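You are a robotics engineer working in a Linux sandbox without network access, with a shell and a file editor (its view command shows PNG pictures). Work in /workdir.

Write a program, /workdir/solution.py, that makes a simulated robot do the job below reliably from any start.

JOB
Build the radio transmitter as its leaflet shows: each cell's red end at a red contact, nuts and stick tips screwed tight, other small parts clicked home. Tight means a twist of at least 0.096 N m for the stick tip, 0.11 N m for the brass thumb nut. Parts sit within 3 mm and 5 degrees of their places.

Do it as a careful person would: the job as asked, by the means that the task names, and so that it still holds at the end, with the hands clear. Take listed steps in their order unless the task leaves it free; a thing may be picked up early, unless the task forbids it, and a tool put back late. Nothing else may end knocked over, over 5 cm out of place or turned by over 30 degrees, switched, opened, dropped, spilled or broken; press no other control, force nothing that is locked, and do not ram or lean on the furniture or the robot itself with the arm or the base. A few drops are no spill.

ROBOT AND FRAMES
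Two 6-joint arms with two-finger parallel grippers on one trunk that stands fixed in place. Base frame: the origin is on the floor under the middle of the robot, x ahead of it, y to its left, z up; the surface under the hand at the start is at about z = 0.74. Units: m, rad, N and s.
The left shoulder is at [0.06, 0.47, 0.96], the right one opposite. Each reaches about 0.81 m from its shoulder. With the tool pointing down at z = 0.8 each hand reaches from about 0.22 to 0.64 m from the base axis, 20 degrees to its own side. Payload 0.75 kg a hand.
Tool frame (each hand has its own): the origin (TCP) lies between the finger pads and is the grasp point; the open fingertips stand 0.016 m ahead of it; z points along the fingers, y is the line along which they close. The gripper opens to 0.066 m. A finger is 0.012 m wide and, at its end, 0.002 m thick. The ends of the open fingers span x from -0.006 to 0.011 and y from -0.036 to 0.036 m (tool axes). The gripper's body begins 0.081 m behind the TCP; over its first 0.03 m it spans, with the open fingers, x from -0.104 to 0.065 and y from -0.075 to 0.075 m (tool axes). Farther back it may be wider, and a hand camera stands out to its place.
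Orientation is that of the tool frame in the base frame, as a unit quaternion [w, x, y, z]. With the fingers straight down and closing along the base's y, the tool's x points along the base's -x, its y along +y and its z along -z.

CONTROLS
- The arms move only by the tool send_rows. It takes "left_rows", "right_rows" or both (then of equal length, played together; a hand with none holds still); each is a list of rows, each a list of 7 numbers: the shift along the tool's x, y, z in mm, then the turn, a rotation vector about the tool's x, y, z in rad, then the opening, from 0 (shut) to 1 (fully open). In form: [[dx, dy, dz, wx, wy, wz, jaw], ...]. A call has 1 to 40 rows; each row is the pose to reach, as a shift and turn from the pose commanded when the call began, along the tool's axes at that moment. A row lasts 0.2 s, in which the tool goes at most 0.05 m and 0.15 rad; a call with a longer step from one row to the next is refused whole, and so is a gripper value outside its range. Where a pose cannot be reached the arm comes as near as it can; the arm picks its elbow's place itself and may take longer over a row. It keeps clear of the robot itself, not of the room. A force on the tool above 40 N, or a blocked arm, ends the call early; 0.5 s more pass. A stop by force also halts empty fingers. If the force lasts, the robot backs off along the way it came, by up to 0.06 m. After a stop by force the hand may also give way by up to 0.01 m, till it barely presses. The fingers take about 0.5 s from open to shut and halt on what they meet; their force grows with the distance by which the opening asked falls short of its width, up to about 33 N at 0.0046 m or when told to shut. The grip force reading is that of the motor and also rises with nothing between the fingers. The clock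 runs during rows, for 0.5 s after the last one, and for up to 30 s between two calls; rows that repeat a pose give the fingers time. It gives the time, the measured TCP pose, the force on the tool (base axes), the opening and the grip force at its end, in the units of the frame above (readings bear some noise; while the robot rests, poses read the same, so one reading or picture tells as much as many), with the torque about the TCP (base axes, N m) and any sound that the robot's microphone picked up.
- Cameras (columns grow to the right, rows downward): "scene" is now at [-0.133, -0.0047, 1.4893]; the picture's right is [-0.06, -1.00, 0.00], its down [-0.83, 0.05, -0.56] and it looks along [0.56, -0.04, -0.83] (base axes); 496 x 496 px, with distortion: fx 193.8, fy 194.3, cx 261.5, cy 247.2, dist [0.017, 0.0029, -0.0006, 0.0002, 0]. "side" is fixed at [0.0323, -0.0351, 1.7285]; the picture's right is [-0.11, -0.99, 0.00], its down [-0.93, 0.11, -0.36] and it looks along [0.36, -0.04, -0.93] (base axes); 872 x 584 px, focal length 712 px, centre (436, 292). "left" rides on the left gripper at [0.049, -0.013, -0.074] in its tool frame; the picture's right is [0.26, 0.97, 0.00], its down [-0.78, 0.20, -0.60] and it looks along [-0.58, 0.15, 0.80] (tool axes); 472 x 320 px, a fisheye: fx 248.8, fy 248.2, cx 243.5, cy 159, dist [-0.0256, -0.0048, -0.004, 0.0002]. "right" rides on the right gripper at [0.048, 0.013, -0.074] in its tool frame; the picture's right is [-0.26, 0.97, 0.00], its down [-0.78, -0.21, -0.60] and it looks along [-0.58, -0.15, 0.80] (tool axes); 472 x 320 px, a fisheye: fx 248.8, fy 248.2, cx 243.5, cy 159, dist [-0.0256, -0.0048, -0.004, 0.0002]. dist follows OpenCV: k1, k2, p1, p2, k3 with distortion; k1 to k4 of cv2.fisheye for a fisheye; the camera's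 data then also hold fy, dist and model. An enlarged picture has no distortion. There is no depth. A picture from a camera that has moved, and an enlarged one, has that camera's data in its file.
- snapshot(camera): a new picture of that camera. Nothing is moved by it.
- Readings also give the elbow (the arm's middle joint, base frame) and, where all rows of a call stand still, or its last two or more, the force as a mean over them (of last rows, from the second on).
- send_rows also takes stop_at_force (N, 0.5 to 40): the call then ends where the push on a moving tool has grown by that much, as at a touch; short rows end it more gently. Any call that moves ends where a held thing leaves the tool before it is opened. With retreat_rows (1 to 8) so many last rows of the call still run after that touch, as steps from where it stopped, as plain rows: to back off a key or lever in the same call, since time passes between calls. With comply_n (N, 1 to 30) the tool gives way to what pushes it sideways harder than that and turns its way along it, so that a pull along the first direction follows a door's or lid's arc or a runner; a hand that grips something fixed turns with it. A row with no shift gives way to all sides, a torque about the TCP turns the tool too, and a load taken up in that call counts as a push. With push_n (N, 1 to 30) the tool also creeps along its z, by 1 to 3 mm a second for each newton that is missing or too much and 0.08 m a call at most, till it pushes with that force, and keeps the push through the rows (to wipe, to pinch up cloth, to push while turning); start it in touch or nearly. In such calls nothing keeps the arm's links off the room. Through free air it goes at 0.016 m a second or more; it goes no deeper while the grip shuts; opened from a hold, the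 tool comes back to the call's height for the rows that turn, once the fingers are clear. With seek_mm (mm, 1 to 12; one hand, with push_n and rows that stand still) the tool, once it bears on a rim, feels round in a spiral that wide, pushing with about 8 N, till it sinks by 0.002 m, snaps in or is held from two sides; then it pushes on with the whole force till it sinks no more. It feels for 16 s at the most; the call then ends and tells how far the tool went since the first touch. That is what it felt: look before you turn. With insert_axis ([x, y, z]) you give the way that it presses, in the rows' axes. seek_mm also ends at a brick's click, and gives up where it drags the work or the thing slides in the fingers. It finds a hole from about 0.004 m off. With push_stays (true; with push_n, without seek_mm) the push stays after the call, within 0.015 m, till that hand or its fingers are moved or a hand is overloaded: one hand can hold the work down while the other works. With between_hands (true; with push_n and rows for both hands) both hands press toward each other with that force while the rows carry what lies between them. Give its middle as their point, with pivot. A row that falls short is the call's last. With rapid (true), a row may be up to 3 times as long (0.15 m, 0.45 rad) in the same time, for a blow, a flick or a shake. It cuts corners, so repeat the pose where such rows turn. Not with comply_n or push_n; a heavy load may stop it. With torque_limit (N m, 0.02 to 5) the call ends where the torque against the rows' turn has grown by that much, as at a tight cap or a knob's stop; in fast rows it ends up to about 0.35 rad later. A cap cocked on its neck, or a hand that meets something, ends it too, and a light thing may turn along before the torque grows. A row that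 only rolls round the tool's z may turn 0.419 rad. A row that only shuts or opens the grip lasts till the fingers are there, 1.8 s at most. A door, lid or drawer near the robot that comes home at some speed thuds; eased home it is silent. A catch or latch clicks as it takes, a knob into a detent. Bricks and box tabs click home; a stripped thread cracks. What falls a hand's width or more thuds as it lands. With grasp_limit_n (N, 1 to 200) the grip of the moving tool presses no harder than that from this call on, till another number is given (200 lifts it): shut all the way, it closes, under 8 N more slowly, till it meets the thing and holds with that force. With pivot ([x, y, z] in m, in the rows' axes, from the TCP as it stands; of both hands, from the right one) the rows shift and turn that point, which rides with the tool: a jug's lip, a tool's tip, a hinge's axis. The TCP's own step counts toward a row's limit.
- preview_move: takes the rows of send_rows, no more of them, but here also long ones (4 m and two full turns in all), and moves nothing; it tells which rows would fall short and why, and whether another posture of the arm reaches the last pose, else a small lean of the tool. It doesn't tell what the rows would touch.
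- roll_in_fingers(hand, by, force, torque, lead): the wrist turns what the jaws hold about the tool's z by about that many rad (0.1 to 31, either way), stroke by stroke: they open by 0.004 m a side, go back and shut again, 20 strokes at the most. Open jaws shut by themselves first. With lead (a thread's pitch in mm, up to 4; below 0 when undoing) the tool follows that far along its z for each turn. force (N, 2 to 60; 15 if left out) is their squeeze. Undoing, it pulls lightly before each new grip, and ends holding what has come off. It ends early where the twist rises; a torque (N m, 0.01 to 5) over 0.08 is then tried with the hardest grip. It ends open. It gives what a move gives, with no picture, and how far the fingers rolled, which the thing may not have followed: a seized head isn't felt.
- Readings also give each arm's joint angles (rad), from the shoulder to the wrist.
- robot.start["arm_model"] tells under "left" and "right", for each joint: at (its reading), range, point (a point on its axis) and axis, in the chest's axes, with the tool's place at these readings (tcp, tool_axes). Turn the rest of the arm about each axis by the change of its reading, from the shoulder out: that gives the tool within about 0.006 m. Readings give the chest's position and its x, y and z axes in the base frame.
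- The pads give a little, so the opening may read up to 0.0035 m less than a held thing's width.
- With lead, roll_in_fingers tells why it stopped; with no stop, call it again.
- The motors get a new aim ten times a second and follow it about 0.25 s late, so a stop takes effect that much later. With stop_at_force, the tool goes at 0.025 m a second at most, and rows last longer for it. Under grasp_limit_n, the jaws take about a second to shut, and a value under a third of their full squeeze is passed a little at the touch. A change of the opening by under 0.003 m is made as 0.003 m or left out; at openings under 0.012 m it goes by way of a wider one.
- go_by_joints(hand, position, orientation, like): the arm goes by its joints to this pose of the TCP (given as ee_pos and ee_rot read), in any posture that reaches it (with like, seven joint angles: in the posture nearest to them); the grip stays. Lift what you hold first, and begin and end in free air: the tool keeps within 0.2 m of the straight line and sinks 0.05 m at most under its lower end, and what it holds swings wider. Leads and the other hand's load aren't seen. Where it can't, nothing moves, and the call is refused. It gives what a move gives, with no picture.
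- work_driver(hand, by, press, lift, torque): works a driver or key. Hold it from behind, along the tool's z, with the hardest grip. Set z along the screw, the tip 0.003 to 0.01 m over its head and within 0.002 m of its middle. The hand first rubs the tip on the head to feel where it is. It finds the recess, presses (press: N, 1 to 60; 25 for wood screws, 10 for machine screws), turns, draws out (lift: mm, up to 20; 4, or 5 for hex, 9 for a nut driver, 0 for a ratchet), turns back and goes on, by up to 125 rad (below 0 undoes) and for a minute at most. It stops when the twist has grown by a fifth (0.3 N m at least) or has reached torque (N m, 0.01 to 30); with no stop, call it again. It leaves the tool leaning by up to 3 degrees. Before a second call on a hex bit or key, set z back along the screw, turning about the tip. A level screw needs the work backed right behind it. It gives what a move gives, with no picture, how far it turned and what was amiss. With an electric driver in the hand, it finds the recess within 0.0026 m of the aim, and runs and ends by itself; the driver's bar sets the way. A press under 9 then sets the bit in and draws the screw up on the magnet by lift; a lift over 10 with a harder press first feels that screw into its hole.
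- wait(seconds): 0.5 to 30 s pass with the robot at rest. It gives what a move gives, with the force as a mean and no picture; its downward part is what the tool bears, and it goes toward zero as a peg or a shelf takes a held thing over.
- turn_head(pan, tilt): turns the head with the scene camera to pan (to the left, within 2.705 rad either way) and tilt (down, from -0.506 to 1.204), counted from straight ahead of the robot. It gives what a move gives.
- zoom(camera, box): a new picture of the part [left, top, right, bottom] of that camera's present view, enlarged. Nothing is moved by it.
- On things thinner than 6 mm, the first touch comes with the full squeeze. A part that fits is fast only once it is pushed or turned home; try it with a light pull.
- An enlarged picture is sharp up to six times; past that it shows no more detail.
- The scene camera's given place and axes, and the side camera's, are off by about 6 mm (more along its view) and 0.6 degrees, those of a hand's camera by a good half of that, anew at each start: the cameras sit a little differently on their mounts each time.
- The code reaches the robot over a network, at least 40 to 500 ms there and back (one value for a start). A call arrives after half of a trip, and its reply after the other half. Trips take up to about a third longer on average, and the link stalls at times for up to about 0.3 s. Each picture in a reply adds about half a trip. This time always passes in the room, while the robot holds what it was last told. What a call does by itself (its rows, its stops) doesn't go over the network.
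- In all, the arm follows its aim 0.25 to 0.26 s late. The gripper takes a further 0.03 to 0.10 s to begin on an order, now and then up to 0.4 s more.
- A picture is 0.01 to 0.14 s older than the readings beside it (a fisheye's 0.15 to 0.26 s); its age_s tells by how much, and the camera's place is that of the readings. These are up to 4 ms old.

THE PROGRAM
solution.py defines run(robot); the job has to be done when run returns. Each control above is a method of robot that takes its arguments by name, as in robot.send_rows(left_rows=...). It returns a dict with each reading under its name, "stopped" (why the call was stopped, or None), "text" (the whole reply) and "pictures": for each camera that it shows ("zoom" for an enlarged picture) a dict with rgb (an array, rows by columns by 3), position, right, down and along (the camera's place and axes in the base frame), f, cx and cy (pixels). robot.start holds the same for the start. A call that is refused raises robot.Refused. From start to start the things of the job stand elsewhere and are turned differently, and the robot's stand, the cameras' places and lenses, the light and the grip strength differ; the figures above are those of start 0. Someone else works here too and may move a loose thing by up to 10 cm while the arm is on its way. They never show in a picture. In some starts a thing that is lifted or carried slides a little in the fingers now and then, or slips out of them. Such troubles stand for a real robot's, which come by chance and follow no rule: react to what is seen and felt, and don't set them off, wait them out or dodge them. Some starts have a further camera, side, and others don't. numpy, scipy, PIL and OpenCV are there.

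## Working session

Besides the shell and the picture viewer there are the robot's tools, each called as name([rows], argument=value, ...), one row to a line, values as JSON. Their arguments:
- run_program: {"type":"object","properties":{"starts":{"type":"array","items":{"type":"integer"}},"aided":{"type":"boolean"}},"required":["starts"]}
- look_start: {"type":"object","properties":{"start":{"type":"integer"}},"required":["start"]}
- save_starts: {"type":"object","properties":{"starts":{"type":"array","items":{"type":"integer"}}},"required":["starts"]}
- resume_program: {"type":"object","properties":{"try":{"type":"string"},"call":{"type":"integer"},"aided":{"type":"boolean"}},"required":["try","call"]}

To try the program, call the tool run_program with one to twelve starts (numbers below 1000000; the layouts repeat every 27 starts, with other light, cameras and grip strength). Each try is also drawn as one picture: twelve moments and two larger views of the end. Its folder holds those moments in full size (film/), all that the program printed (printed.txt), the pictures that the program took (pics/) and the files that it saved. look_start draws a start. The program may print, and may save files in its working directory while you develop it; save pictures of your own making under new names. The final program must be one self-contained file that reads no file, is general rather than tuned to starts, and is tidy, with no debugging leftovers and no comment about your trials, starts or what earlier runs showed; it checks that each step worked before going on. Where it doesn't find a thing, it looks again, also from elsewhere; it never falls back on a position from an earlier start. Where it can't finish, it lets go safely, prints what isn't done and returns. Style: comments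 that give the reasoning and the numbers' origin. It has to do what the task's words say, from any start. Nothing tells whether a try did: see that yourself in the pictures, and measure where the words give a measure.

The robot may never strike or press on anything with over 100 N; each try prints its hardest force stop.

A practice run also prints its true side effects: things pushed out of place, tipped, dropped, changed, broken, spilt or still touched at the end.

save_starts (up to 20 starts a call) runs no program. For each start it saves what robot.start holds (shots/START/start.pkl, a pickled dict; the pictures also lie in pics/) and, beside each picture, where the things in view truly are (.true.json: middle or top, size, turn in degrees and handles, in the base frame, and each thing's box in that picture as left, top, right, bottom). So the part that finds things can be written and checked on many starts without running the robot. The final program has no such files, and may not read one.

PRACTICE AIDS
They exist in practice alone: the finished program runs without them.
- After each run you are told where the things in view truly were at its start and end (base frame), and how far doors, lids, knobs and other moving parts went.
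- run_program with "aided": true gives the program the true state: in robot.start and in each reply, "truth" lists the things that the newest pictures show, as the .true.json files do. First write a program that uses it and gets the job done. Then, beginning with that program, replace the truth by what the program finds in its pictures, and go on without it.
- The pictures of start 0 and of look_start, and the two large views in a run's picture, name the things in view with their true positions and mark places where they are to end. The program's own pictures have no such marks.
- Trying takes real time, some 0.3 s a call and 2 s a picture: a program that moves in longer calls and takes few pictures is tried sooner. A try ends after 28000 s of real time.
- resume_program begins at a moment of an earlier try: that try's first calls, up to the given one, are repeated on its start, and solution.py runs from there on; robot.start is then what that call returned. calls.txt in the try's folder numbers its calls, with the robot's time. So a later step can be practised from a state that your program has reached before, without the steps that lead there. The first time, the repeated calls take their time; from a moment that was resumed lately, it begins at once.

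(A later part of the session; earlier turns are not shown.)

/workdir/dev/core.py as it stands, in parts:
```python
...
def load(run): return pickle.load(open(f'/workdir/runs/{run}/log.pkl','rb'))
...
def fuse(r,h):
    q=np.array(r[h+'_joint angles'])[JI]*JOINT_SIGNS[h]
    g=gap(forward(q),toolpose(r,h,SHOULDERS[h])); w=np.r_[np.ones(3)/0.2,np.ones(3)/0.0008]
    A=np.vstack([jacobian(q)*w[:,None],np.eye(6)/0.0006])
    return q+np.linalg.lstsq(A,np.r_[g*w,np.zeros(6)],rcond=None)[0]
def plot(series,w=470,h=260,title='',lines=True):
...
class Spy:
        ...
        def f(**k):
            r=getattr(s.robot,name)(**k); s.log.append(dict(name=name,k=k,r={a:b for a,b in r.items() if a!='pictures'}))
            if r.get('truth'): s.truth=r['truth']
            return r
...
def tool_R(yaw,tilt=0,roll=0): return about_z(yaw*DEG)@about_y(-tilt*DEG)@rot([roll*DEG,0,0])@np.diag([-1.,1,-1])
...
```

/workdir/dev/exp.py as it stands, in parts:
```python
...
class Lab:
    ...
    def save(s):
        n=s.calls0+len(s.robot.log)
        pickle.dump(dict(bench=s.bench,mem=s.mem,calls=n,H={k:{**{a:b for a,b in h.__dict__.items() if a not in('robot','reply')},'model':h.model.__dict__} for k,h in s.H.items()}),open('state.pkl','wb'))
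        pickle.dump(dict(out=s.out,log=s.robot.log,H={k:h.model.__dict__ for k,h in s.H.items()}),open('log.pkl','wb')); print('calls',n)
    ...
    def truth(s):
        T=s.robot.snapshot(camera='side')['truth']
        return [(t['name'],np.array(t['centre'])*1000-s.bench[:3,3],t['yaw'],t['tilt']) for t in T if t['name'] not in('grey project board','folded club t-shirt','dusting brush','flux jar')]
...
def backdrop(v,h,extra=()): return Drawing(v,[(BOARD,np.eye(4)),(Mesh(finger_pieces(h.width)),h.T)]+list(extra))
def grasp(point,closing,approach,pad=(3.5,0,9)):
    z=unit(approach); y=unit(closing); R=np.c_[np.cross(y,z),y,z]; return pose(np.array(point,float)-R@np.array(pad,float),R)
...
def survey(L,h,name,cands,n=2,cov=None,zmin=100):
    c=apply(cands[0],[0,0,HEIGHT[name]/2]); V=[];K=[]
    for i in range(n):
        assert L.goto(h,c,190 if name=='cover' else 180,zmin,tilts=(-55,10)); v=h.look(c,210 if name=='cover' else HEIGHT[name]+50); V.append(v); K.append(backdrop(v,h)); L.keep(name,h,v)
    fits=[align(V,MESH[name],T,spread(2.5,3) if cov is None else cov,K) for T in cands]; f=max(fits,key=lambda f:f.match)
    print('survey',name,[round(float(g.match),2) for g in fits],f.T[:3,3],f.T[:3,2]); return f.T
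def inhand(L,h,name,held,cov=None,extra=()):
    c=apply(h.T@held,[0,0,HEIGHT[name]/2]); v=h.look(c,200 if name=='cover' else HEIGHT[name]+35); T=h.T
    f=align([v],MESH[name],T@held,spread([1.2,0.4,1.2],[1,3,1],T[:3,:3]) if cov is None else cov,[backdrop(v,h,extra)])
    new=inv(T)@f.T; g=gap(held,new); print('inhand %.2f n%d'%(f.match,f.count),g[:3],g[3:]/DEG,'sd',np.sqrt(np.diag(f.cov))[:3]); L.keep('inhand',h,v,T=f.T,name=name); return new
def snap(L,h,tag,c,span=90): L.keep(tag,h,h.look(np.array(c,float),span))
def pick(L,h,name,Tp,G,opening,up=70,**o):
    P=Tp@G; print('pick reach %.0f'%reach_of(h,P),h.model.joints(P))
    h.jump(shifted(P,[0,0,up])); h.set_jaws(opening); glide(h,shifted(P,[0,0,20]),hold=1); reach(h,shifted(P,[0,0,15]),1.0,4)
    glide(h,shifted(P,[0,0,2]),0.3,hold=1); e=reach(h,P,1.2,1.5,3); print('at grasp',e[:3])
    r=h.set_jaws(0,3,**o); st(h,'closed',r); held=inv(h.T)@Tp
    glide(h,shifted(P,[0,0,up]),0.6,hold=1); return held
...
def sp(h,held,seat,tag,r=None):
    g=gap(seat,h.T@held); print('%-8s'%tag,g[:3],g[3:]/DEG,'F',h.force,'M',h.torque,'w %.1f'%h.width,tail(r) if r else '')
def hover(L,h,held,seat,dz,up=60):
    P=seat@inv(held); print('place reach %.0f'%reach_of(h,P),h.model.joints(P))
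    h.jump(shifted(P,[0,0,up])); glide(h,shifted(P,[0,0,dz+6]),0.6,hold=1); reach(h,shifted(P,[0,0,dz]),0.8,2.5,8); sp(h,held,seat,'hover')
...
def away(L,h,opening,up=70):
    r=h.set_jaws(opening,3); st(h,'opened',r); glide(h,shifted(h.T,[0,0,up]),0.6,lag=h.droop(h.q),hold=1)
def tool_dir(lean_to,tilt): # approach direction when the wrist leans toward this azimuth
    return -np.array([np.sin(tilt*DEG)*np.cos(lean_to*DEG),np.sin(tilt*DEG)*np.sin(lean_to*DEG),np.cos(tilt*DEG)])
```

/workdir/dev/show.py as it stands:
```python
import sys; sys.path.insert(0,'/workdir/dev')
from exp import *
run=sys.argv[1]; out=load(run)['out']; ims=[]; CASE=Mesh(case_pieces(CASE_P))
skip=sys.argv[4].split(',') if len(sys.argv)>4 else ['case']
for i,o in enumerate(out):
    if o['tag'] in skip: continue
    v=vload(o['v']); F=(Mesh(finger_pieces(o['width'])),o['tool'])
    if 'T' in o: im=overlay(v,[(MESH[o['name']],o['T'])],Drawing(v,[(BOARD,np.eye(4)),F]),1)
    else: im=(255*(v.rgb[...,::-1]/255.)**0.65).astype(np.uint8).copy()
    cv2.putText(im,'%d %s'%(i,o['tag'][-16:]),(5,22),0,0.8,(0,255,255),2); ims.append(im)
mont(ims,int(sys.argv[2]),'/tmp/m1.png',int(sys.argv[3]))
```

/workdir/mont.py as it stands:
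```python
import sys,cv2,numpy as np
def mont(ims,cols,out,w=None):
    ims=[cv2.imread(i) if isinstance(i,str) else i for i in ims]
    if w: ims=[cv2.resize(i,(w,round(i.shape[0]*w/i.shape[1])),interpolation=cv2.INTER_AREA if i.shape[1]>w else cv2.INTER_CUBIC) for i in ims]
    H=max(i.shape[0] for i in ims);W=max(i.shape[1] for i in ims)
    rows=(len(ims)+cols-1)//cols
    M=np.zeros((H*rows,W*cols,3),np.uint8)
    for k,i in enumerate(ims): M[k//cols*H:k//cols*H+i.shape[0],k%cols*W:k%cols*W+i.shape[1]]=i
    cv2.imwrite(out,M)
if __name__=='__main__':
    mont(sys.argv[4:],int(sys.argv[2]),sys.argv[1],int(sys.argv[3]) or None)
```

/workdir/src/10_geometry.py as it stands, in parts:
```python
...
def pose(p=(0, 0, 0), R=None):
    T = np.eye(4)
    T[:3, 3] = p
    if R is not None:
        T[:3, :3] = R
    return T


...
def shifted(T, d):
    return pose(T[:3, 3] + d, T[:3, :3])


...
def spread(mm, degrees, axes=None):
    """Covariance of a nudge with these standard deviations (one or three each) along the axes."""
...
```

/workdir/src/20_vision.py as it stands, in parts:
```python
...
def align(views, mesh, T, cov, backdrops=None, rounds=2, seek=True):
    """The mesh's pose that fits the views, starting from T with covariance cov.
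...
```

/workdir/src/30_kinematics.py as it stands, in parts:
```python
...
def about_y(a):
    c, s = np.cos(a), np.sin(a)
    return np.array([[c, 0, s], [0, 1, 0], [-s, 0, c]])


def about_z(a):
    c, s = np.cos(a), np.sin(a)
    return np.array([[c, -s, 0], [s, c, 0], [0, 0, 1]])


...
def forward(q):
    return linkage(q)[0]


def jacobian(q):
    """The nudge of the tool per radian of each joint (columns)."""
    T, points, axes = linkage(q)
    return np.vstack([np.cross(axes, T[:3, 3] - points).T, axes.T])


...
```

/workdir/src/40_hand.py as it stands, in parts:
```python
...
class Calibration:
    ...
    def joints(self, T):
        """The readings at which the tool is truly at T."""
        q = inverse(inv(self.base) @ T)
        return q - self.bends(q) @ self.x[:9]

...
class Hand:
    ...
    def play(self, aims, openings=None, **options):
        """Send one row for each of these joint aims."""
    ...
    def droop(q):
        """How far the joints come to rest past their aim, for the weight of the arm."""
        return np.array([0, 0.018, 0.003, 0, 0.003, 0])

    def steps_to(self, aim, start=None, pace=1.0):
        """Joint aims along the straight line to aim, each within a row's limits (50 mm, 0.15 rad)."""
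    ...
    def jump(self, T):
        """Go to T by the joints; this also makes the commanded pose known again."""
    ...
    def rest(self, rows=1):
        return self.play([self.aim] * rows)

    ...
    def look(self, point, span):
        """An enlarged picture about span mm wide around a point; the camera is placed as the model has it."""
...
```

View /tmp/m1.png

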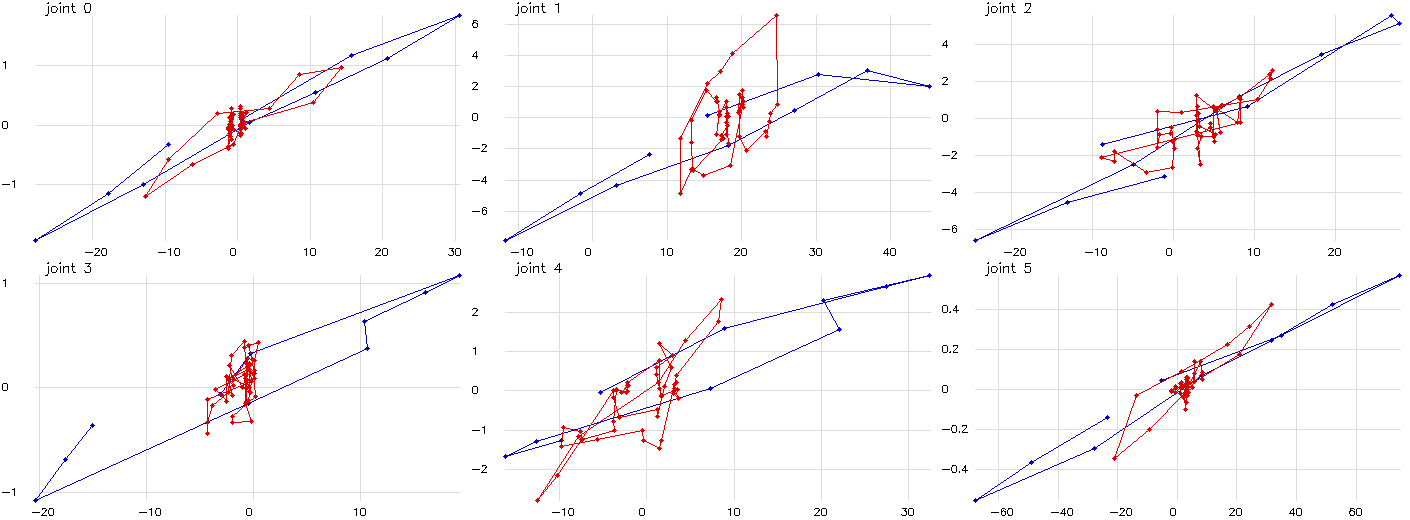

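```bash
cd /workdir; cat >> dev/exp.py <<'E'
STIFF=np.array([65,270,230,45,130,9.])
def lean(h,F,at,M=(0,0,0)):
    """aim offset that makes the tool exert force F (bench axes) at the point"""
    T=h.T; w=np.r_[np.array(F,float)/1000,np.cross(np.array(at)-T[:3,3],F)/1000+M]
    return jacobian(h.q).T@w/STIFF
def lag_down(h): return np.array([0,0.010,0.004,0,0.003,0])
def press(h,held,seat,F,dz=None,rows=3):
    z=(h.T@held)[2,3]-seat[2,3] if dz is None else dz
    goal=h.model.joints(shifted(seat,[0,0,z])@inv(held))-h.lag0+lean(h,[0,0,-F],seat[:3,3])
    return h.play([h.aim+(goal-h.aim)*min(1,(k+1)/(rows-1)) for k in range(rows)])
def unload(h): return h.play([h.aim+(h.q-h.droop(h.q)-h.aim)*s for s in (0.5,1,1)])
def case_at(L,h,span=200,extra=()):
    v=h.look(np.array([0,0,15.]),span); f=align([v],L.CASE,np.eye(4),spread([3,3,.4],[.1,.1,2]),[backdrop(v,h,extra)]); print('case %.2f'%f.match,gap(np.eye(4),f.T)*[1,1,1,57,57,57]); return f.T
def best_G(h,Tp,seat,point,closing,approach,pad=(3.5,0,9),flip=None):
    Gs=[grasp(point,s*np.array(closing,float),approach,pad) for s in (1,-1)]
    if flip is not None: return Gs[flip]
    return min(Gs,key=lambda G:max(abs(h.model.joints(T@G)[5]) for T in (Tp,seat)))
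E
cat > solution.py <<'E'
import sys; sys.path.insert(0,'/workdir/dev')
from exp import *
def insert(L,h,name,held,seat,dz,forces,opening):
    hover(L,h,held,seat,dz,80); h.lag0=h.q-h.aim; print(np.round(h.lag0*1000))
    for z in (dz/2,0): r=press(h,held,seat,0,z); sp(h,held,seat,'z%d'%z,r)
    for n in forces:
        r=press(h,held,seat,n); sp(h,held,seat,'push%d'%n,r)
    snap(L,h,'pushed',seat[:3,3]+[0,0,10]); unload(h); sp(h,held,seat,'unload'); held=inhand(L,h,name,held); sp(h,held,seat,'unload')
    for n in (-6,-10,-14):
        r=press(h,held,seat,n,0); sp(h,held,seat,'pull%d'%n,r)
    snap(L,h,'pulled',seat[:3,3]+[0,0,10])
    r=press(h,held,seat,0,0); r=press(h,held,seat,10); sp(h,held,seat,'push',r); unload(h)
    away(L,h,opening); snap(L,h,'after',seat[:3,3]+[0,0,10])
def run(robot):
    L=Lab(robot,'013_start1'); h=L.H['right']
    Tp=survey(L,h,'stick',[pose([107,-268,0],about_z(26*DEG))]); seat=pose([6,-52,5.5])
    G=best_G(h,Tp,seat,[0,0,22],[1,0,0],tool_dir(-90,15))
    held=pick(L,h,'stick',Tp,G,62,90); held=inhand(L,h,'stick',held)
    insert(L,h,'stick',held,seat,10,(4,8,12,16,20,25,30,33),56)
    h.jump(L.park['right']); print([t for t in L.truth() if 'stick unit' in t[0] or 'case' in t[0]])
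    h=L.H['left']; Ly=lambda y:about_z(y*DEG)@about_y(np.pi/2)
    Tp=survey(L,h,'cell',[pose(np.array([-154,107,9])-32.5*Ly(y)[:,2],Ly(y)) for y in (-3,177)]); Tp=pose(Tp[:3,3],Ly(np.arctan2(Tp[1,2],Tp[0,2])/DEG))
    seat=pose([-44,41+32.5,17.6],Ly(-90))
    G=best_G(h,Tp,seat,[0,0,32.5],[0,1,0],[np.cos(10*DEG),0,np.sin(10*DEG)],(3.5,0,11))
    held=pick(L,h,'cell',Tp,G,36,90); held=inhand(L,h,'cell',held)
    insert(L,h,'cell',held,seat,16,(4,8,12,16,20,25,30),26)
    h.jump(L.park['left']); print([t for t in L.truth() if 'cell' in t[0] or 'case' in t[0]])
    L.save()
E
sed -i 's/\[0,0,-F\],seat\[:3,3\])/[0,0,-F],h.T[:3,3]+h.T[:3,:3]@[3.5,0,9])/' dev/exp.py
```

```text
(no output)
```

resume_program(try="013_start1", call=157, aided=true)

```text
start 1: the program crashed; ended at 236 s after 46 calls; force stops 0; side effects: none; picture: runs/017_start1/film.png
truly, at the start (base frame, m): stick unit middle [0.595, -0.07, 0.776], turned -98.0 degrees; stick unit middle [0.592, -0.288, 0.776], turned -64.0 degrees; transmitter cover middle [0.51, 0.185, 0.773], turned 0.0 degrees; lithium cell middle [0.286, 0.205, 0.757], turned 4.0 degrees; stick tip middle [0.32, -0.17, 0.758], turned -90.0 degrees; trim knob middle [0.594, -0.137, 0.756], turned -74.0 degrees; brass thumb nut middle [0.34, -0.299, 0.754], turned -76.0 degrees; lithium cell middle [0.331, 0.087, 0.757], turned -3.0 degrees; stick tip middle [0.431, -0.189, 0.755], turned 29.0 degrees; trim knob middle [0.571, -0.22, 0.756], turned -157.0 degrees; brass thumb nut middle [0.475, -0.287, 0.754], turned -162.0 degrees; display module middle [0.357, -0.219, 0.757], turned 34.0 degrees; radio module middle [0.513, -0.147, 0.76], turned 124.0 degrees; transmitter aerial middle [0.435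, -0.275, 0.794], turned -90.0 degrees; folded club t-shirt middle [0.43, -0.468, 0.771], turned -89.0 degrees; folded club t-shirt middle [0.438, -0.463, 0.75], turned -91.0 degrees
truly, at the end (base frame, m): stick unit middle [0.595, -0.07, 0.776], turned -98.0 degrees; stick unit middle [0.49, -0.073, 0.782], turned -90.0 degrees; transmitter cover middle [0.51, 0.185, 0.773], turned 0.0 degrees; lithium cell middle [0.286, 0.205, 0.757], turned 4.0 degrees; stick tip middle [0.32, -0.17, 0.758], turned -90.0 degrees; trim knob middle [0.594, -0.137, 0.756], turned -74.0 degrees; brass thumb nut middle [0.34, -0.299, 0.754], turned -76.0 degrees; lithium cell middle [0.331, 0.087, 0.757], turned -3.0 degrees; stick tip middle [0.43, -0.188, 0.754], turned 119.0 degrees; trim knob middle [0.571, -0.22, 0.756], turned -157.0 degrees; brass thumb nut middle [0.475, -0.287, 0.754], turned -162.0 degrees; display module middle [0.357, -0.219, 0.757], turned 34.0 degrees; radio module middle [0.513, -0.147, 0.76], turned 124.0 degrees; transmitter aerial middle [0.425, -0.285, 0.794], turned -91.0 degrees; dusting brush middle [0.34, 0.465, 0.783], turned -90.0 degrees; flux jar middle [0.345, 0.365, 0.765], turned -90.0 degrees
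[1.55 1.97 5.81] [-0.04 -0.53  0.3 ] F [-0.6 -1.4  1.7] M [-0.09  0.09 -0.01] w 44.9 
push4    [1.2  1.58 5.47] [-0.05 -0.36  0.27] F [0.  0.2 0.9] M [-0.01 -0.1   0.  ] w 44.9 
push8    [-0.9  -0.16  0.65] [-0.39  0.23  0.17] F [0.8 1.2 3.5] M [ 0.07 -0.03 -0.02] w 44.9 
push12   [-0.61  0.16  0.18] [-0.4   0.17  0.41] F [-5.9 -3.9 13.2] M [ 0.22 -0.04  0.01] w 44.9 
push16   [-0.06 -0.12 -0.25] [-0.2   0.07  0.36] F [-1.1 -1.4 16.9] M [0.16 0.13 0.04] w 44.9 
push20   [-0.17  0.02 -0.03] [-0.26  0.24  0.24] F [-4.1 -3.6 20.2] M [ 0.32 -0.12 -0.05] w 44.9 
push25   [-0.13  0.05 -0.07] [-0.26  0.25  0.17] F [-0.6 -0.8 27.2] M [ 0.15  0.07 -0.03] w 44.9 
push30   [-0.09  0.28 -0.57] [-0.29  0.19  0.11] F [-1.7 -0.4 33.8] M [ 0.21  0.06 -0.08] w 44.9 
push33   [-0.07  0.27 -0.57] [-0.29  0.22 -0.02] F [-1.8 -0.8 35.9] M [ 0.16  0.06 -0.04] w 44.9 
unload   [-0.    0.25  0.22] [-0.32  0.22 -0.06] F [-1.7 -0.8  3.8] M [ 0.15 -0.09 -0.05] w 44.9 
inhand 0.49 n661 [ 0.68 -0.06 -0.75] [ 0.2   0.02 -0.23] sd [0.11 0.16 0.09]
unload   [-0.33 -0.7   0.65] [-0.36  0.04  0.09] F [-1.7 -0.8  3.8] M [ 0.15 -0.09 -0.05] w 44.9 
pull-6   [4.02 2.99 6.27] [ 0.36 -0.57  0.19] F [-2.2 -1.2 -0.9] M [ 0.03 -0.06 -0.03] w 44.9 
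pull-10  [6.21 4.91 9.09] [ 0.86 -0.84 -0.08] F [-0.7  0.5 -1.5] M [ 0.02 -0.08 -0.03] w 44.9 
pull-14  [6.58 5.94 9.7 ] [ 1.12 -0.94 -0.08] F [ 1.7  1.3 -2. ] M [-0.06  0.05  0.05] w 44.9 
push     [-0.97 -1.54  0.94] [-0.59  0.43  0.18] F [3.7 2.6 4.5] M [ 0.04 -0.07 -0.06] w 44.9 
opened     p [  5.18 -51.65  34.98] F [-0.71 -0.22  0.97] M [ 0.06 -0.13 -0.03] w 55.8 gf 0.0 lag [ 0 18  3 -3  4  0] 
[('stick unit', array([110., -50.,  28.]), -98.0, 0), ('stick unit', array([  5., -53.,  34.]), -90.0, 0)]
Traceback (most recent call last):
  File "solution.py", line 22, in run
    Tp=survey(L,h,'cell',[pose(np.array([-154,107,9])-32.5*Ly(y)[:,2],Ly(y)) for y in (-3,177)]); Tp=pose(Tp[:3,3],Ly(np.arctan2(Tp[1,2],Tp[0,2])/DEG))
  File "/workdir/dev/exp.py", line 73, in survey
    assert L.goto(h,c,190 if name=='cover' else 180,zmin,tilts=(-55,10)); v=h.look(c,210 if name=='cover' else HEIGHT[name]+50); V.append(v); K.append(backdrop(v,h)); L.keep(name,h,v)
           ~~~~~~^^^^^^^^^^^^^^^^^^^^^^^^^^^^^^^^^^^^^^^^^^^^^^^^^^^^^^^
AssertionError
```

```bash
cd /workdir; cat runs/017_start1/printed.txt | head -32 | cut -c1-250;  python3 dev/show.py 017_start1 5 320 case,stick,cell
```

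```text
survey stick [0.68] [ 106.03 -268.68   -1.05] [-0.01 -0.01  1.  ]
pick reach 564 [ 0.26  0.99  0.94  0.24  1.25 -1.9 ]
at grasp [ 0.2  -0.47  0.83]
closed     p [ 105.71 -267.4    28.48] F [-1.6  -0.51  2.66] M [-0.08 -0.01  0.01] w 44.9 gf 33.0 lag [-1 14 -2 -2  0  3] 
inhand 0.62 n653 [-0.51 -0.28 -0.29] [-1.04 -0.25 -0.03] sd [0.11 0.1  0.1 ]
place reach 550 [ 0.7   0.92  1.06  0.19  0.97 -1.02]
hover    [-0.6  -0.52  8.59] [-0.04  0.21  0.21] F [-3.4 -2.7 -0.2] M [ 0.03 -0.11 -0.02] w 44.9 
[ 0. 10. 22.  1. -5. -1.]
z5       [2.84 0.56 8.1 ] [-0.   -0.54  0.21] F [1.2 1.2 0.3] M [ 0.    0.1  -0.01] w 44.9 
z0       [1.55 1.97 5.81] [-0.04 -0.53  0.3 ] F [-0.6 -1.4  1.7] M [-0.09  0.09 -0.01] w 44.9 
push4    [1.2  1.58 5.47] [-0.05 -0.36  0.27] F [0.  0.2 0.9] M [-0.01 -0.1   0.  ] w 44.9 
push8    [-0.9  -0.16  0.65] [-0.39  0.23  0.17] F [0.8 1.2 3.5] M [ 0.07 -0.03 -0.02] w 44.9 
push12   [-0.61  0.16  0.18] [-0.4   0.17  0.41] F [-5.9 -3.9 13.2] M [ 0.22 -0.04  0.01] w 44.9 
push16   [-0.06 -0.12 -0.25] [-0.2   0.07  0.36] F [-1.1 -1.4 16.9] M [0.16 0.13 0.04] w 44.9 
push20   [-0.17  0.02 -0.03] [-0.26  0.24  0.24] F [-4.1 -3.6 20.2] M [ 0.32 -0.12 -0.05] w 44.9 
push25   [-0.13  0.05 -0.07] [-0.26  0.25  0.17] F [-0.6 -0.8 27.2] M [ 0.15  0.07 -0.03] w 44.9 
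push30   [-0.09  0.28 -0.57] [-0.29  0.19  0.11] F [-1.7 -0.4 33.8] M [ 0.21  0.06 -0.08] w 44.9 
push33   [-0.07  0.27 -0.57] [-0.29  0.22 -0.02] F [-1.8 -0.8 35.9] M [ 0.16  0.06 -0.04] w 44.9 
unload   [-0.    0.25  0.22] [-0.32  0.22 -0.06] F [-1.7 -0.8  3.8] M [ 0.15 -0.09 -0.05] w 44.9 
inhand 0.49 n661 [ 0.68 -0.06 -0.75] [ 0.2   0.02 -0.23] sd [0.11 0.16 0.09]
unload   [-0.33 -0.7   0.65] [-0.36  0.04  0.09] F [-1.7 -0.8  3.8] M [ 0.15 -0.09 -0.05] w 44.9 
pull-6   [4.02 2.99 6.27] [ 0.36 -0.57  0.19] F [-2.2 -1.2 -0.9] M [ 0.03 -0.06 -0.03] w 44.9 
pull-10  [6.21 4.91 9.09] [ 0.86 -0.84 -0.08] F [-0.7  0.5 -1.5] M [ 0.02 -0.08 -0.03] w 44.9 
pull-14  [6.58 5.94 9.7 ] [ 1.12 -0.94 -0.08] F [ 1.7  1.3 -2. ] M [-0.06  0.05  0.05] w 44.9 
push     [-0.97 -1.54  0.94] [-0.59  0.43  0.18] F [3.7 2.6 4.5] M [ 0.04 -0.07 -0.06] w 44.9 
opened     p [  5.18 -51.65  34.98] F [-0.71 -0.22  0.97] M [ 0.06 -0.13 -0.03] w 55.8 gf 0.0 lag [ 0 18  3 -3  4  0] 
[('stick unit', array([110., -50.,  28.]), -98.0, 0), ('stick unit', array([  5., -53.,  34.]), -90.0, 0)]
Traceback (most recent call last):
  File "/workdir/dev/show.py", line 3, in <module>
    run=sys.argv[1]; out=load(run)['out']; ims=[]; CASE=Mesh(case_pieces(CASE_P))
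                         ~~~~^^^^^
  File "/workdir/dev/core.py", line 8, in load
    def load(run): return pickle.load(open(f'/workdir/runs/{run}/log.pkl','rb'))
                                      ~~~~^^^^^^^^^^^^^^^^^^^^^^^^^^^^^^^^^^^^^
FileNotFoundError: [Errno 2] No such file or directory: '/workdir/runs/017_start1/log.pkl'
```

View /tmp/m1.png

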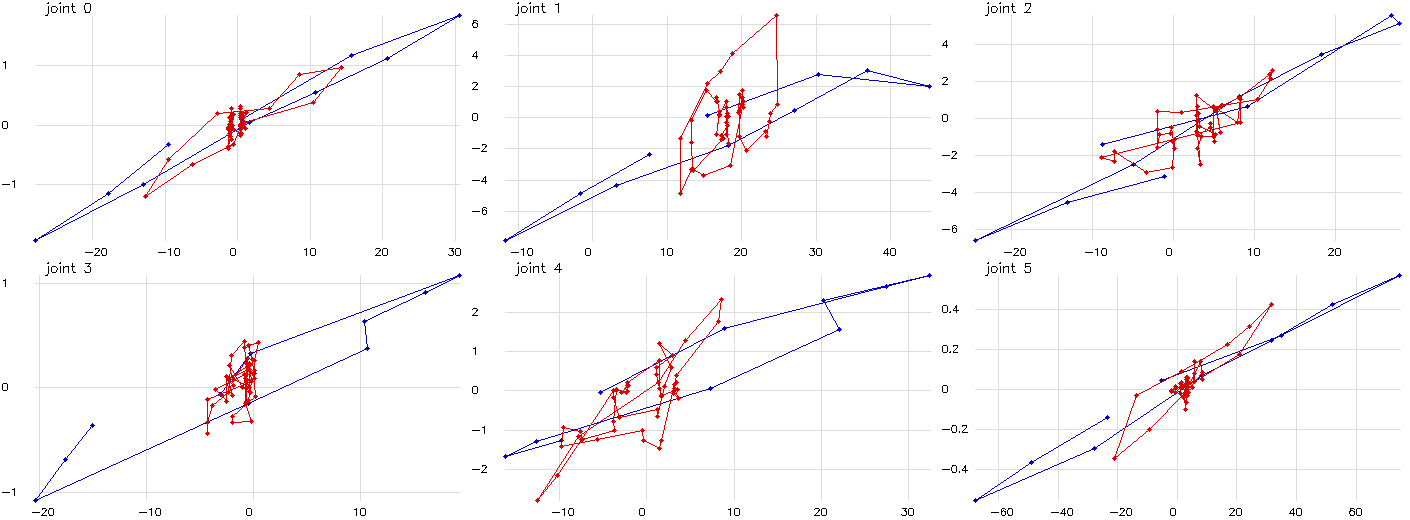

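```bash
cd /workdir; ls runs/017_start1/pics/*.png | tail -8; python3 mont.py /tmp/m1.png 4 400 $(ls runs/017_start1/pics/*zoom*.png runs/017_start1/pics/*right*.png 2>/dev/null | sort -u | tail -4)
```

```text
runs/017_start1/pics/188_zoom.png
runs/017_start1/pics/191_zoom.png
runs/017_start1/pics/202_zoom.png
runs/017_start1/pics/220_zoom.png
runs/017_start1/pics/222_zoom.png
runs/017_start1/pics/226_zoom.png
runs/017_start1/pics/233_zoom.png
runs/017_start1/pics/235_side.png
```

View /tmp/m1.png

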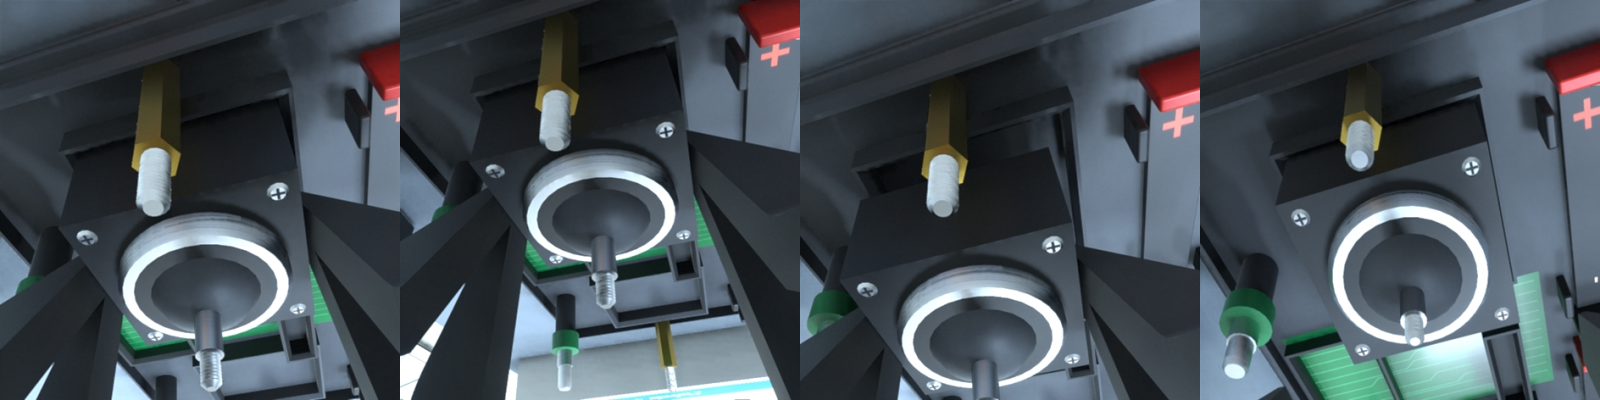

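```bash
cd /workdir; ls runs/003_start0/pics runs/005_start0/pics | grep png | head -60; cat runs/003_start0/solution.py | head -40
```

```text
000_left.png
000_right.png
000_scene.png
000_side.png
003_side.png
004_zoom.png
005_zoom.png
006_zoom.png
007_zoom.png
008_zoom.png
009_zoom.png
010_zoom.png
011_zoom.png
000_left.png
000_right.png
000_scene.png
000_side.png
004_zoom.png
006_zoom.png
009_zoom.png
011_right.png
012_zoom.png
013_zoom.png
016_right.png
017_zoom.png
019_right.png
020_zoom.png
021_zoom.png
import numpy as np, os, time, sys
from scipy.spatial.transform import Rotation as Rot
from PIL import Image
def q2R(q): return Rot.from_quat([q[1],q[2],q[3],q[0]]).as_matrix()
def R2q(R):
    q=Rot.from_matrix(R).as_quat(); return [float(q[3]),float(q[0]),float(q[1]),float(q[2])]
DOWN=np.diag([-1.,1,-1])
def run(robot):
    print(os.getcwd(), os.listdir('.'), sys.version, os.cpu_count())
    print([a for a in dir(robot) if not a.startswith('_')])
    r=robot.go_by_joints(hand='left',position=[0.35,0.40,1.0],orientation=R2q(DOWN)); print(r['text']); print(list(r['pictures']))
    r=robot.go_by_joints(hand='right',position=[0.35,-0.45,1.0],orientation=R2q(DOWN)); print(r['text'])
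    r=robot.snapshot(camera='side'); print(r['text'])
    for box in ([260,0,410,160],[410,0,560,160],[320,185,470,300],[195,165,320,310],[420,150,620,290],[420,280,620,400],[190,310,340,400]):
        r=robot.zoom(camera='side',box=box); p=r['pictures']['zoom']; print(r['text'],p['rgb'].shape,p['f'],p['cx'],p['cy'])
    r=robot.zoom(camera='scene',box=[210,135,315,215]);p=r['pictures']['zoom']; print(r['text'],p['rgb'].shape,p['f'],p['cx'],p['cy'])
    r=robot.send_rows(left_rows=[[0,0,0,0,0,0,1]]); print(r['text']); print(list(r['pictures']))
```

```bash
cd /workdir; python3 mont.py /tmp/m1.png 2 800 runs/005_start0/pics/004_zoom.png runs/005_start0/pics/006_zoom.png runs/003_start0/pics/004_zoom.png runs/003_start0/pics/005_zoom.png
```

```text
(no output)
```

View /tmp/m1.png

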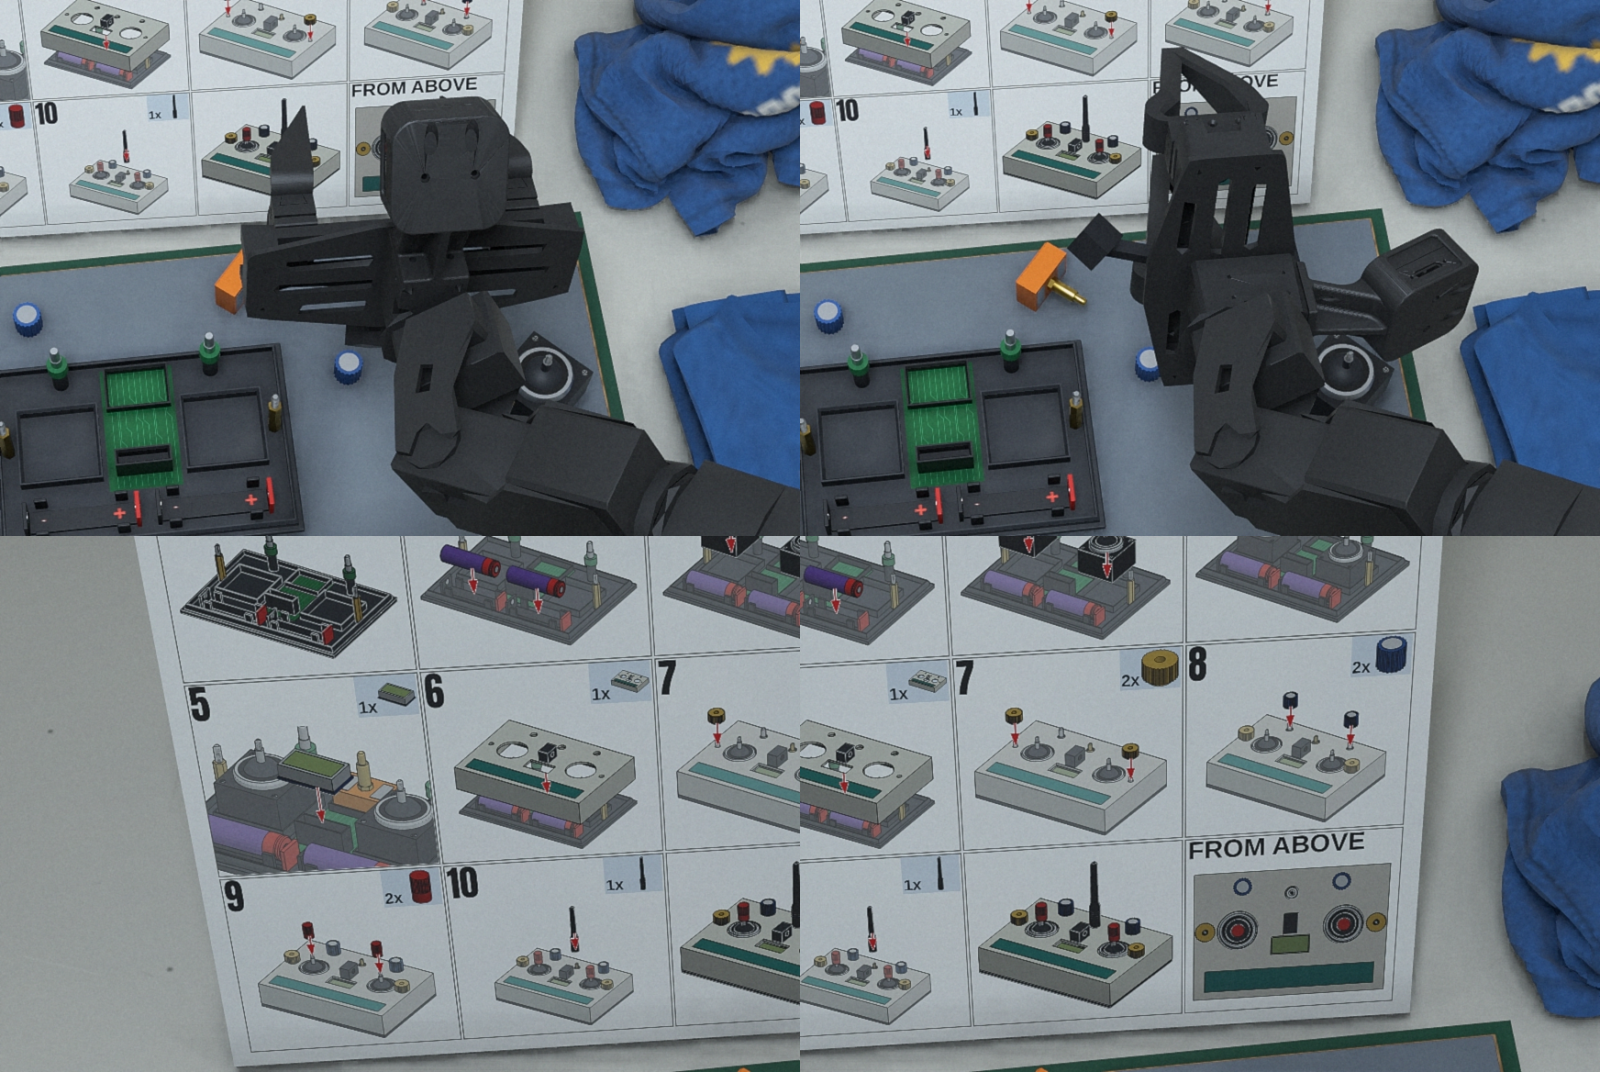

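```bash
cd /workdir; cat > /tmp/a.py <<'E'
import sys; sys.path.insert(0,'/workdir/dev')
from exp import *
L=load('009_start0'); L=[l for l in L if 'cmd' in l]
q=np.array([fuse(l['r'],'right') for l in L]); c=np.array([l['cmd'] for l in L]); t=np.arange(len(L))
ims=[plot([(t,(q-c)[:,j]*1000),(t,(c-c[0])[:,j]*300)],w=800,h=240,title='lag %d'%j) for j in range(6)]
mont(ims,2,'/tmp/m1.png')
E
python3 /tmp/a.py
```

```text
Traceback (most recent call last):
  File "/tmp/a.py", line 5, in <module>
    ims=[plot([(t,(q-c)[:,j]*1000),(t,(c-c[0])[:,j]*300)],w=800,h=240,title='lag %d'%j) for j in range(6)]
                  ~~~~~^^^^^
IndexError: too many indices for array: array is 1-dimensional, but 2 were indexed
```

View /tmp/m1.png

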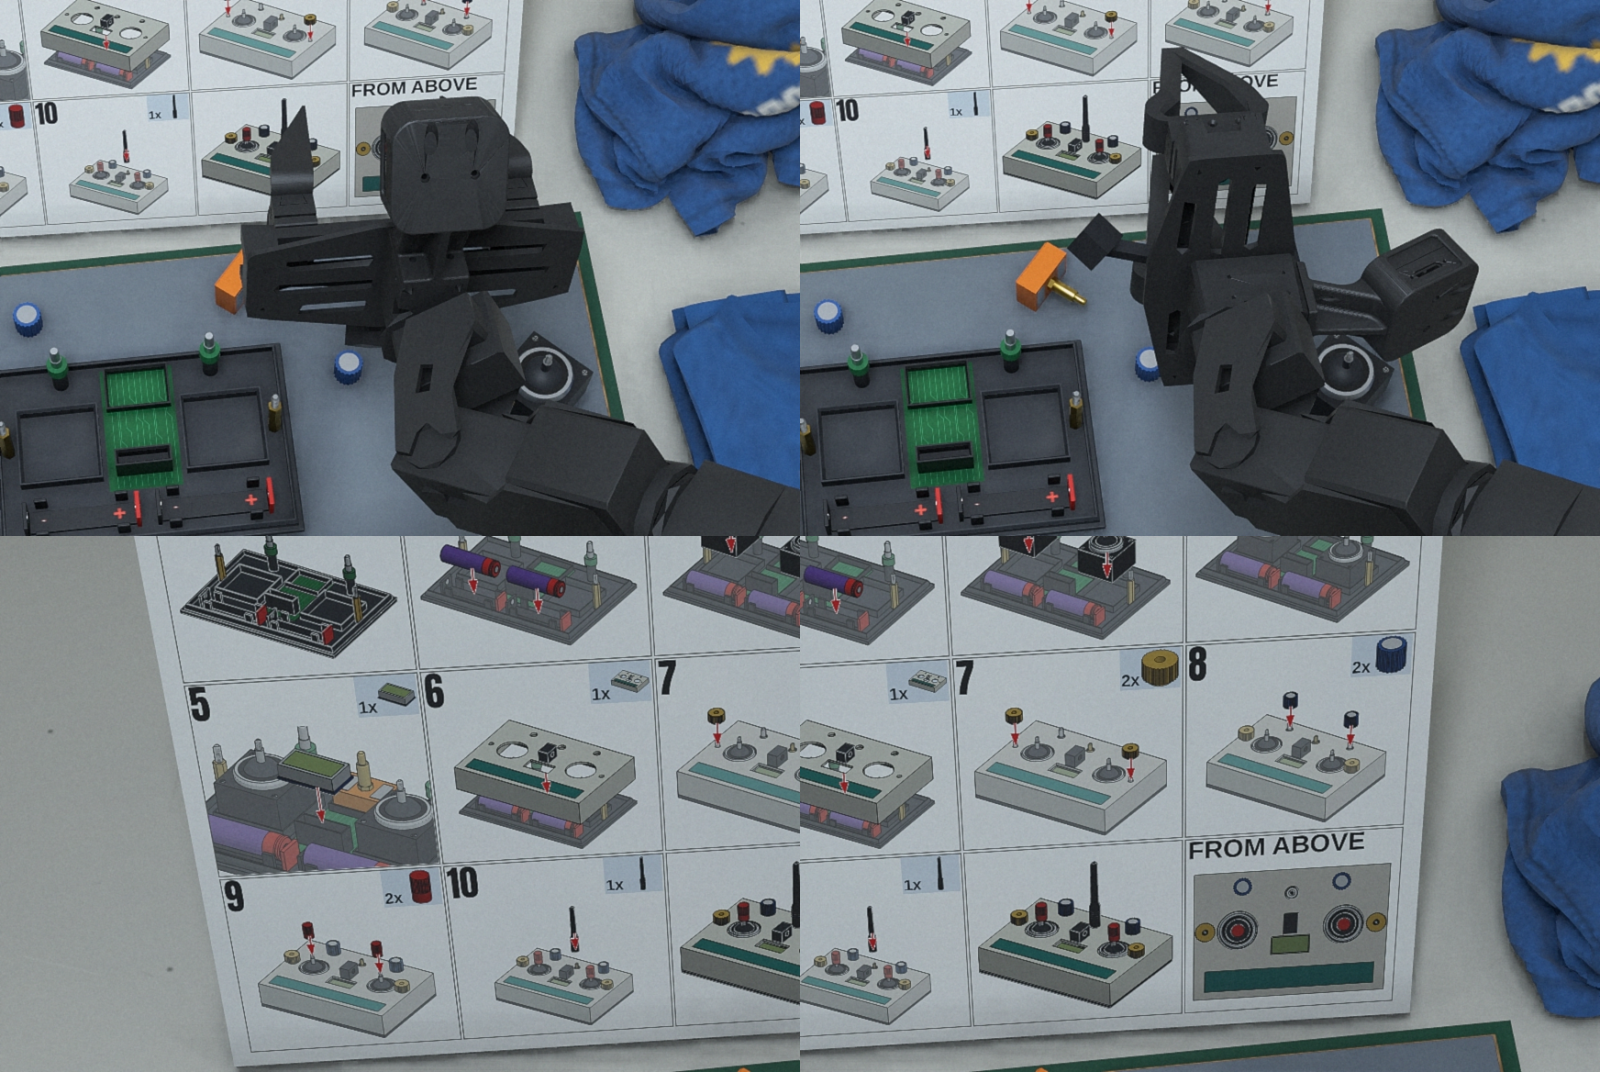

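```bash
cd /workdir; cat > solution.py <<'E'
import sys; sys.path.insert(0,'/workdir/dev')
from exp import *
def run(robot):
    L=Lab(robot,'013_start1'); h=L.H['right']; D=[]; rng=np.random.default_rng(0)
    P=pose([-10,-52,120],tool_R(0,20)); 
    def rec(tag): D.append((tag,h.aim.copy(),h.q.copy(),h.force))
    def to(T,n=2): a=h.model.joints(T); a=a-h.droop(a); h.play(h.steps_to(a)+[a]*(n-1))
    h.jump(P); h.rest(3); rec('jump')
    for rep in range(3):
        for z in list(range(0,-30,-2))+list(range(-30,1,5)): to(shifted(P,[0,0,z])); rec('A')
    h.jump(P); h.rest(3); rec('jump')
    for k in range(40):
        a=h.aim+np.array([0.0008*(1 if k%20<10 else -1),0,0,0,0,0]); h.play([a,a]); rec('B')
    for k in range(30):
        h.jump(shifted(P,[0,0,-2*(k%15)])); h.rest(2); rec('C')
    L.mem['D']=D; L.save()
E
```

```text
(no output)
```

resume_program(try="013_start1", call=157)

```text
start 1: the program ran to its end; ended at 352 s after 170 calls; force stops 0; side effects: none; picture: runs/018_start1/film.png
truly, at the start (base frame, m): stick unit middle [0.595, -0.07, 0.776], turned -98.0 degrees; stick unit middle [0.592, -0.288, 0.776], turned -64.0 degrees; transmitter cover middle [0.51, 0.185, 0.773], turned 0.0 degrees; lithium cell middle [0.286, 0.205, 0.757], turned 4.0 degrees; stick tip middle [0.32, -0.17, 0.758], turned -90.0 degrees; trim knob middle [0.594, -0.137, 0.756], turned -74.0 degrees; brass thumb nut middle [0.34, -0.299, 0.754], turned -76.0 degrees; lithium cell middle [0.331, 0.087, 0.757], turned -3.0 degrees; stick tip middle [0.431, -0.189, 0.755], turned 29.0 degrees; trim knob middle [0.571, -0.22, 0.756], turned -157.0 degrees; brass thumb nut middle [0.475, -0.287, 0.754], turned -162.0 degrees; display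 module middle [0.357, -0.219, 0.757], turned 34.0 degrees; radio module middle [0.513, -0.147, 0.76], turned 124.0 degrees; transmitter aerial middle [0.435, -0.275, 0.794], turned -90.0 degrees; folded club t-shirt middle [0.43, -0.468, 0.771], turned -89.0 degrees; folded club t-shirt middle [0.438, -0.463, 0.75], turned -91.0 degrees
truly, at the end (base frame, m): stick unit middle [0.595, -0.07, 0.776], turned -98.0 degrees; stick unit middle [0.592, -0.288, 0.776], turned -64.0 degrees; transmitter cover middle [0.51, 0.185, 0.773], turned 0.0 degrees; lithium cell middle [0.286, 0.205, 0.757], turned 4.0 degrees; stick tip middle [0.32, -0.17, 0.758], turned -90.0 degrees; trim knob middle [0.594, -0.137, 0.756], turned -74.0 degrees; brass thumb nut middle [0.34, -0.299, 0.754], turned -76.0 degrees; lithium cell middle [0.331, 0.087, 0.757], turned -3.0 degrees; stick tip middle [0.43, -0.188, 0.754], turned 119.0 degrees; trim knob middle [0.571, -0.22, 0.756], turned -157.0 degrees; brass thumb nut middle [0.475, -0.287, 0.754], turned -162.0 degrees; display module middle [0.357, -0.219, 0.757], turned 34.0 degrees; radio module middle [0.513, -0.147, 0.76], turned 124.0 degrees; transmitter aerial middle [0.424, -0.286, 0.794], turned -90.0 degrees; transmitter case middle [0.485, -0.02, 0.773], turned -90.0 degrees; grey project board middle [0.455, -0.02, 0.75], turned -90.0 degrees
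calls 327
```

```bash
cd /workdir; cat > /tmp/a.py <<'E'
import sys; sys.path.insert(0,'/workdir/dev')
from exp import *
D=pickle.load(open('runs/018_start1/state.pkl','rb'))['mem']['D']
q=np.array([d[2] for d in D]); c=np.array([d[1] for d in D]); t=np.arange(len(D)); print(q[0])
ims=[plot([(t,(q-c)[:,j]*1000),(t,(c-c[0])[:,j]*300)],w=800,h=220,title='lag %d'%j) for j in range(6)]
e=np.array([gap(forward(a+Hand.droop(a)),forward(b)) for a,b in zip(c,q)]); e[:,:3]=e[:,:3]@about_z(q[0,0])
ims+=[plot([(t,e[:,0]),(t,e[:,1])],w=800,h=220,title='radial, tangential'),plot([(t,e[:,2])],w=800,h=220,title='z')]
mont(ims,2,'/tmp/m1.png')
E
python3 /tmp/a.py
```

```text
[ 0.88  0.7   1.18 -0.34  1.03  0.95]
```

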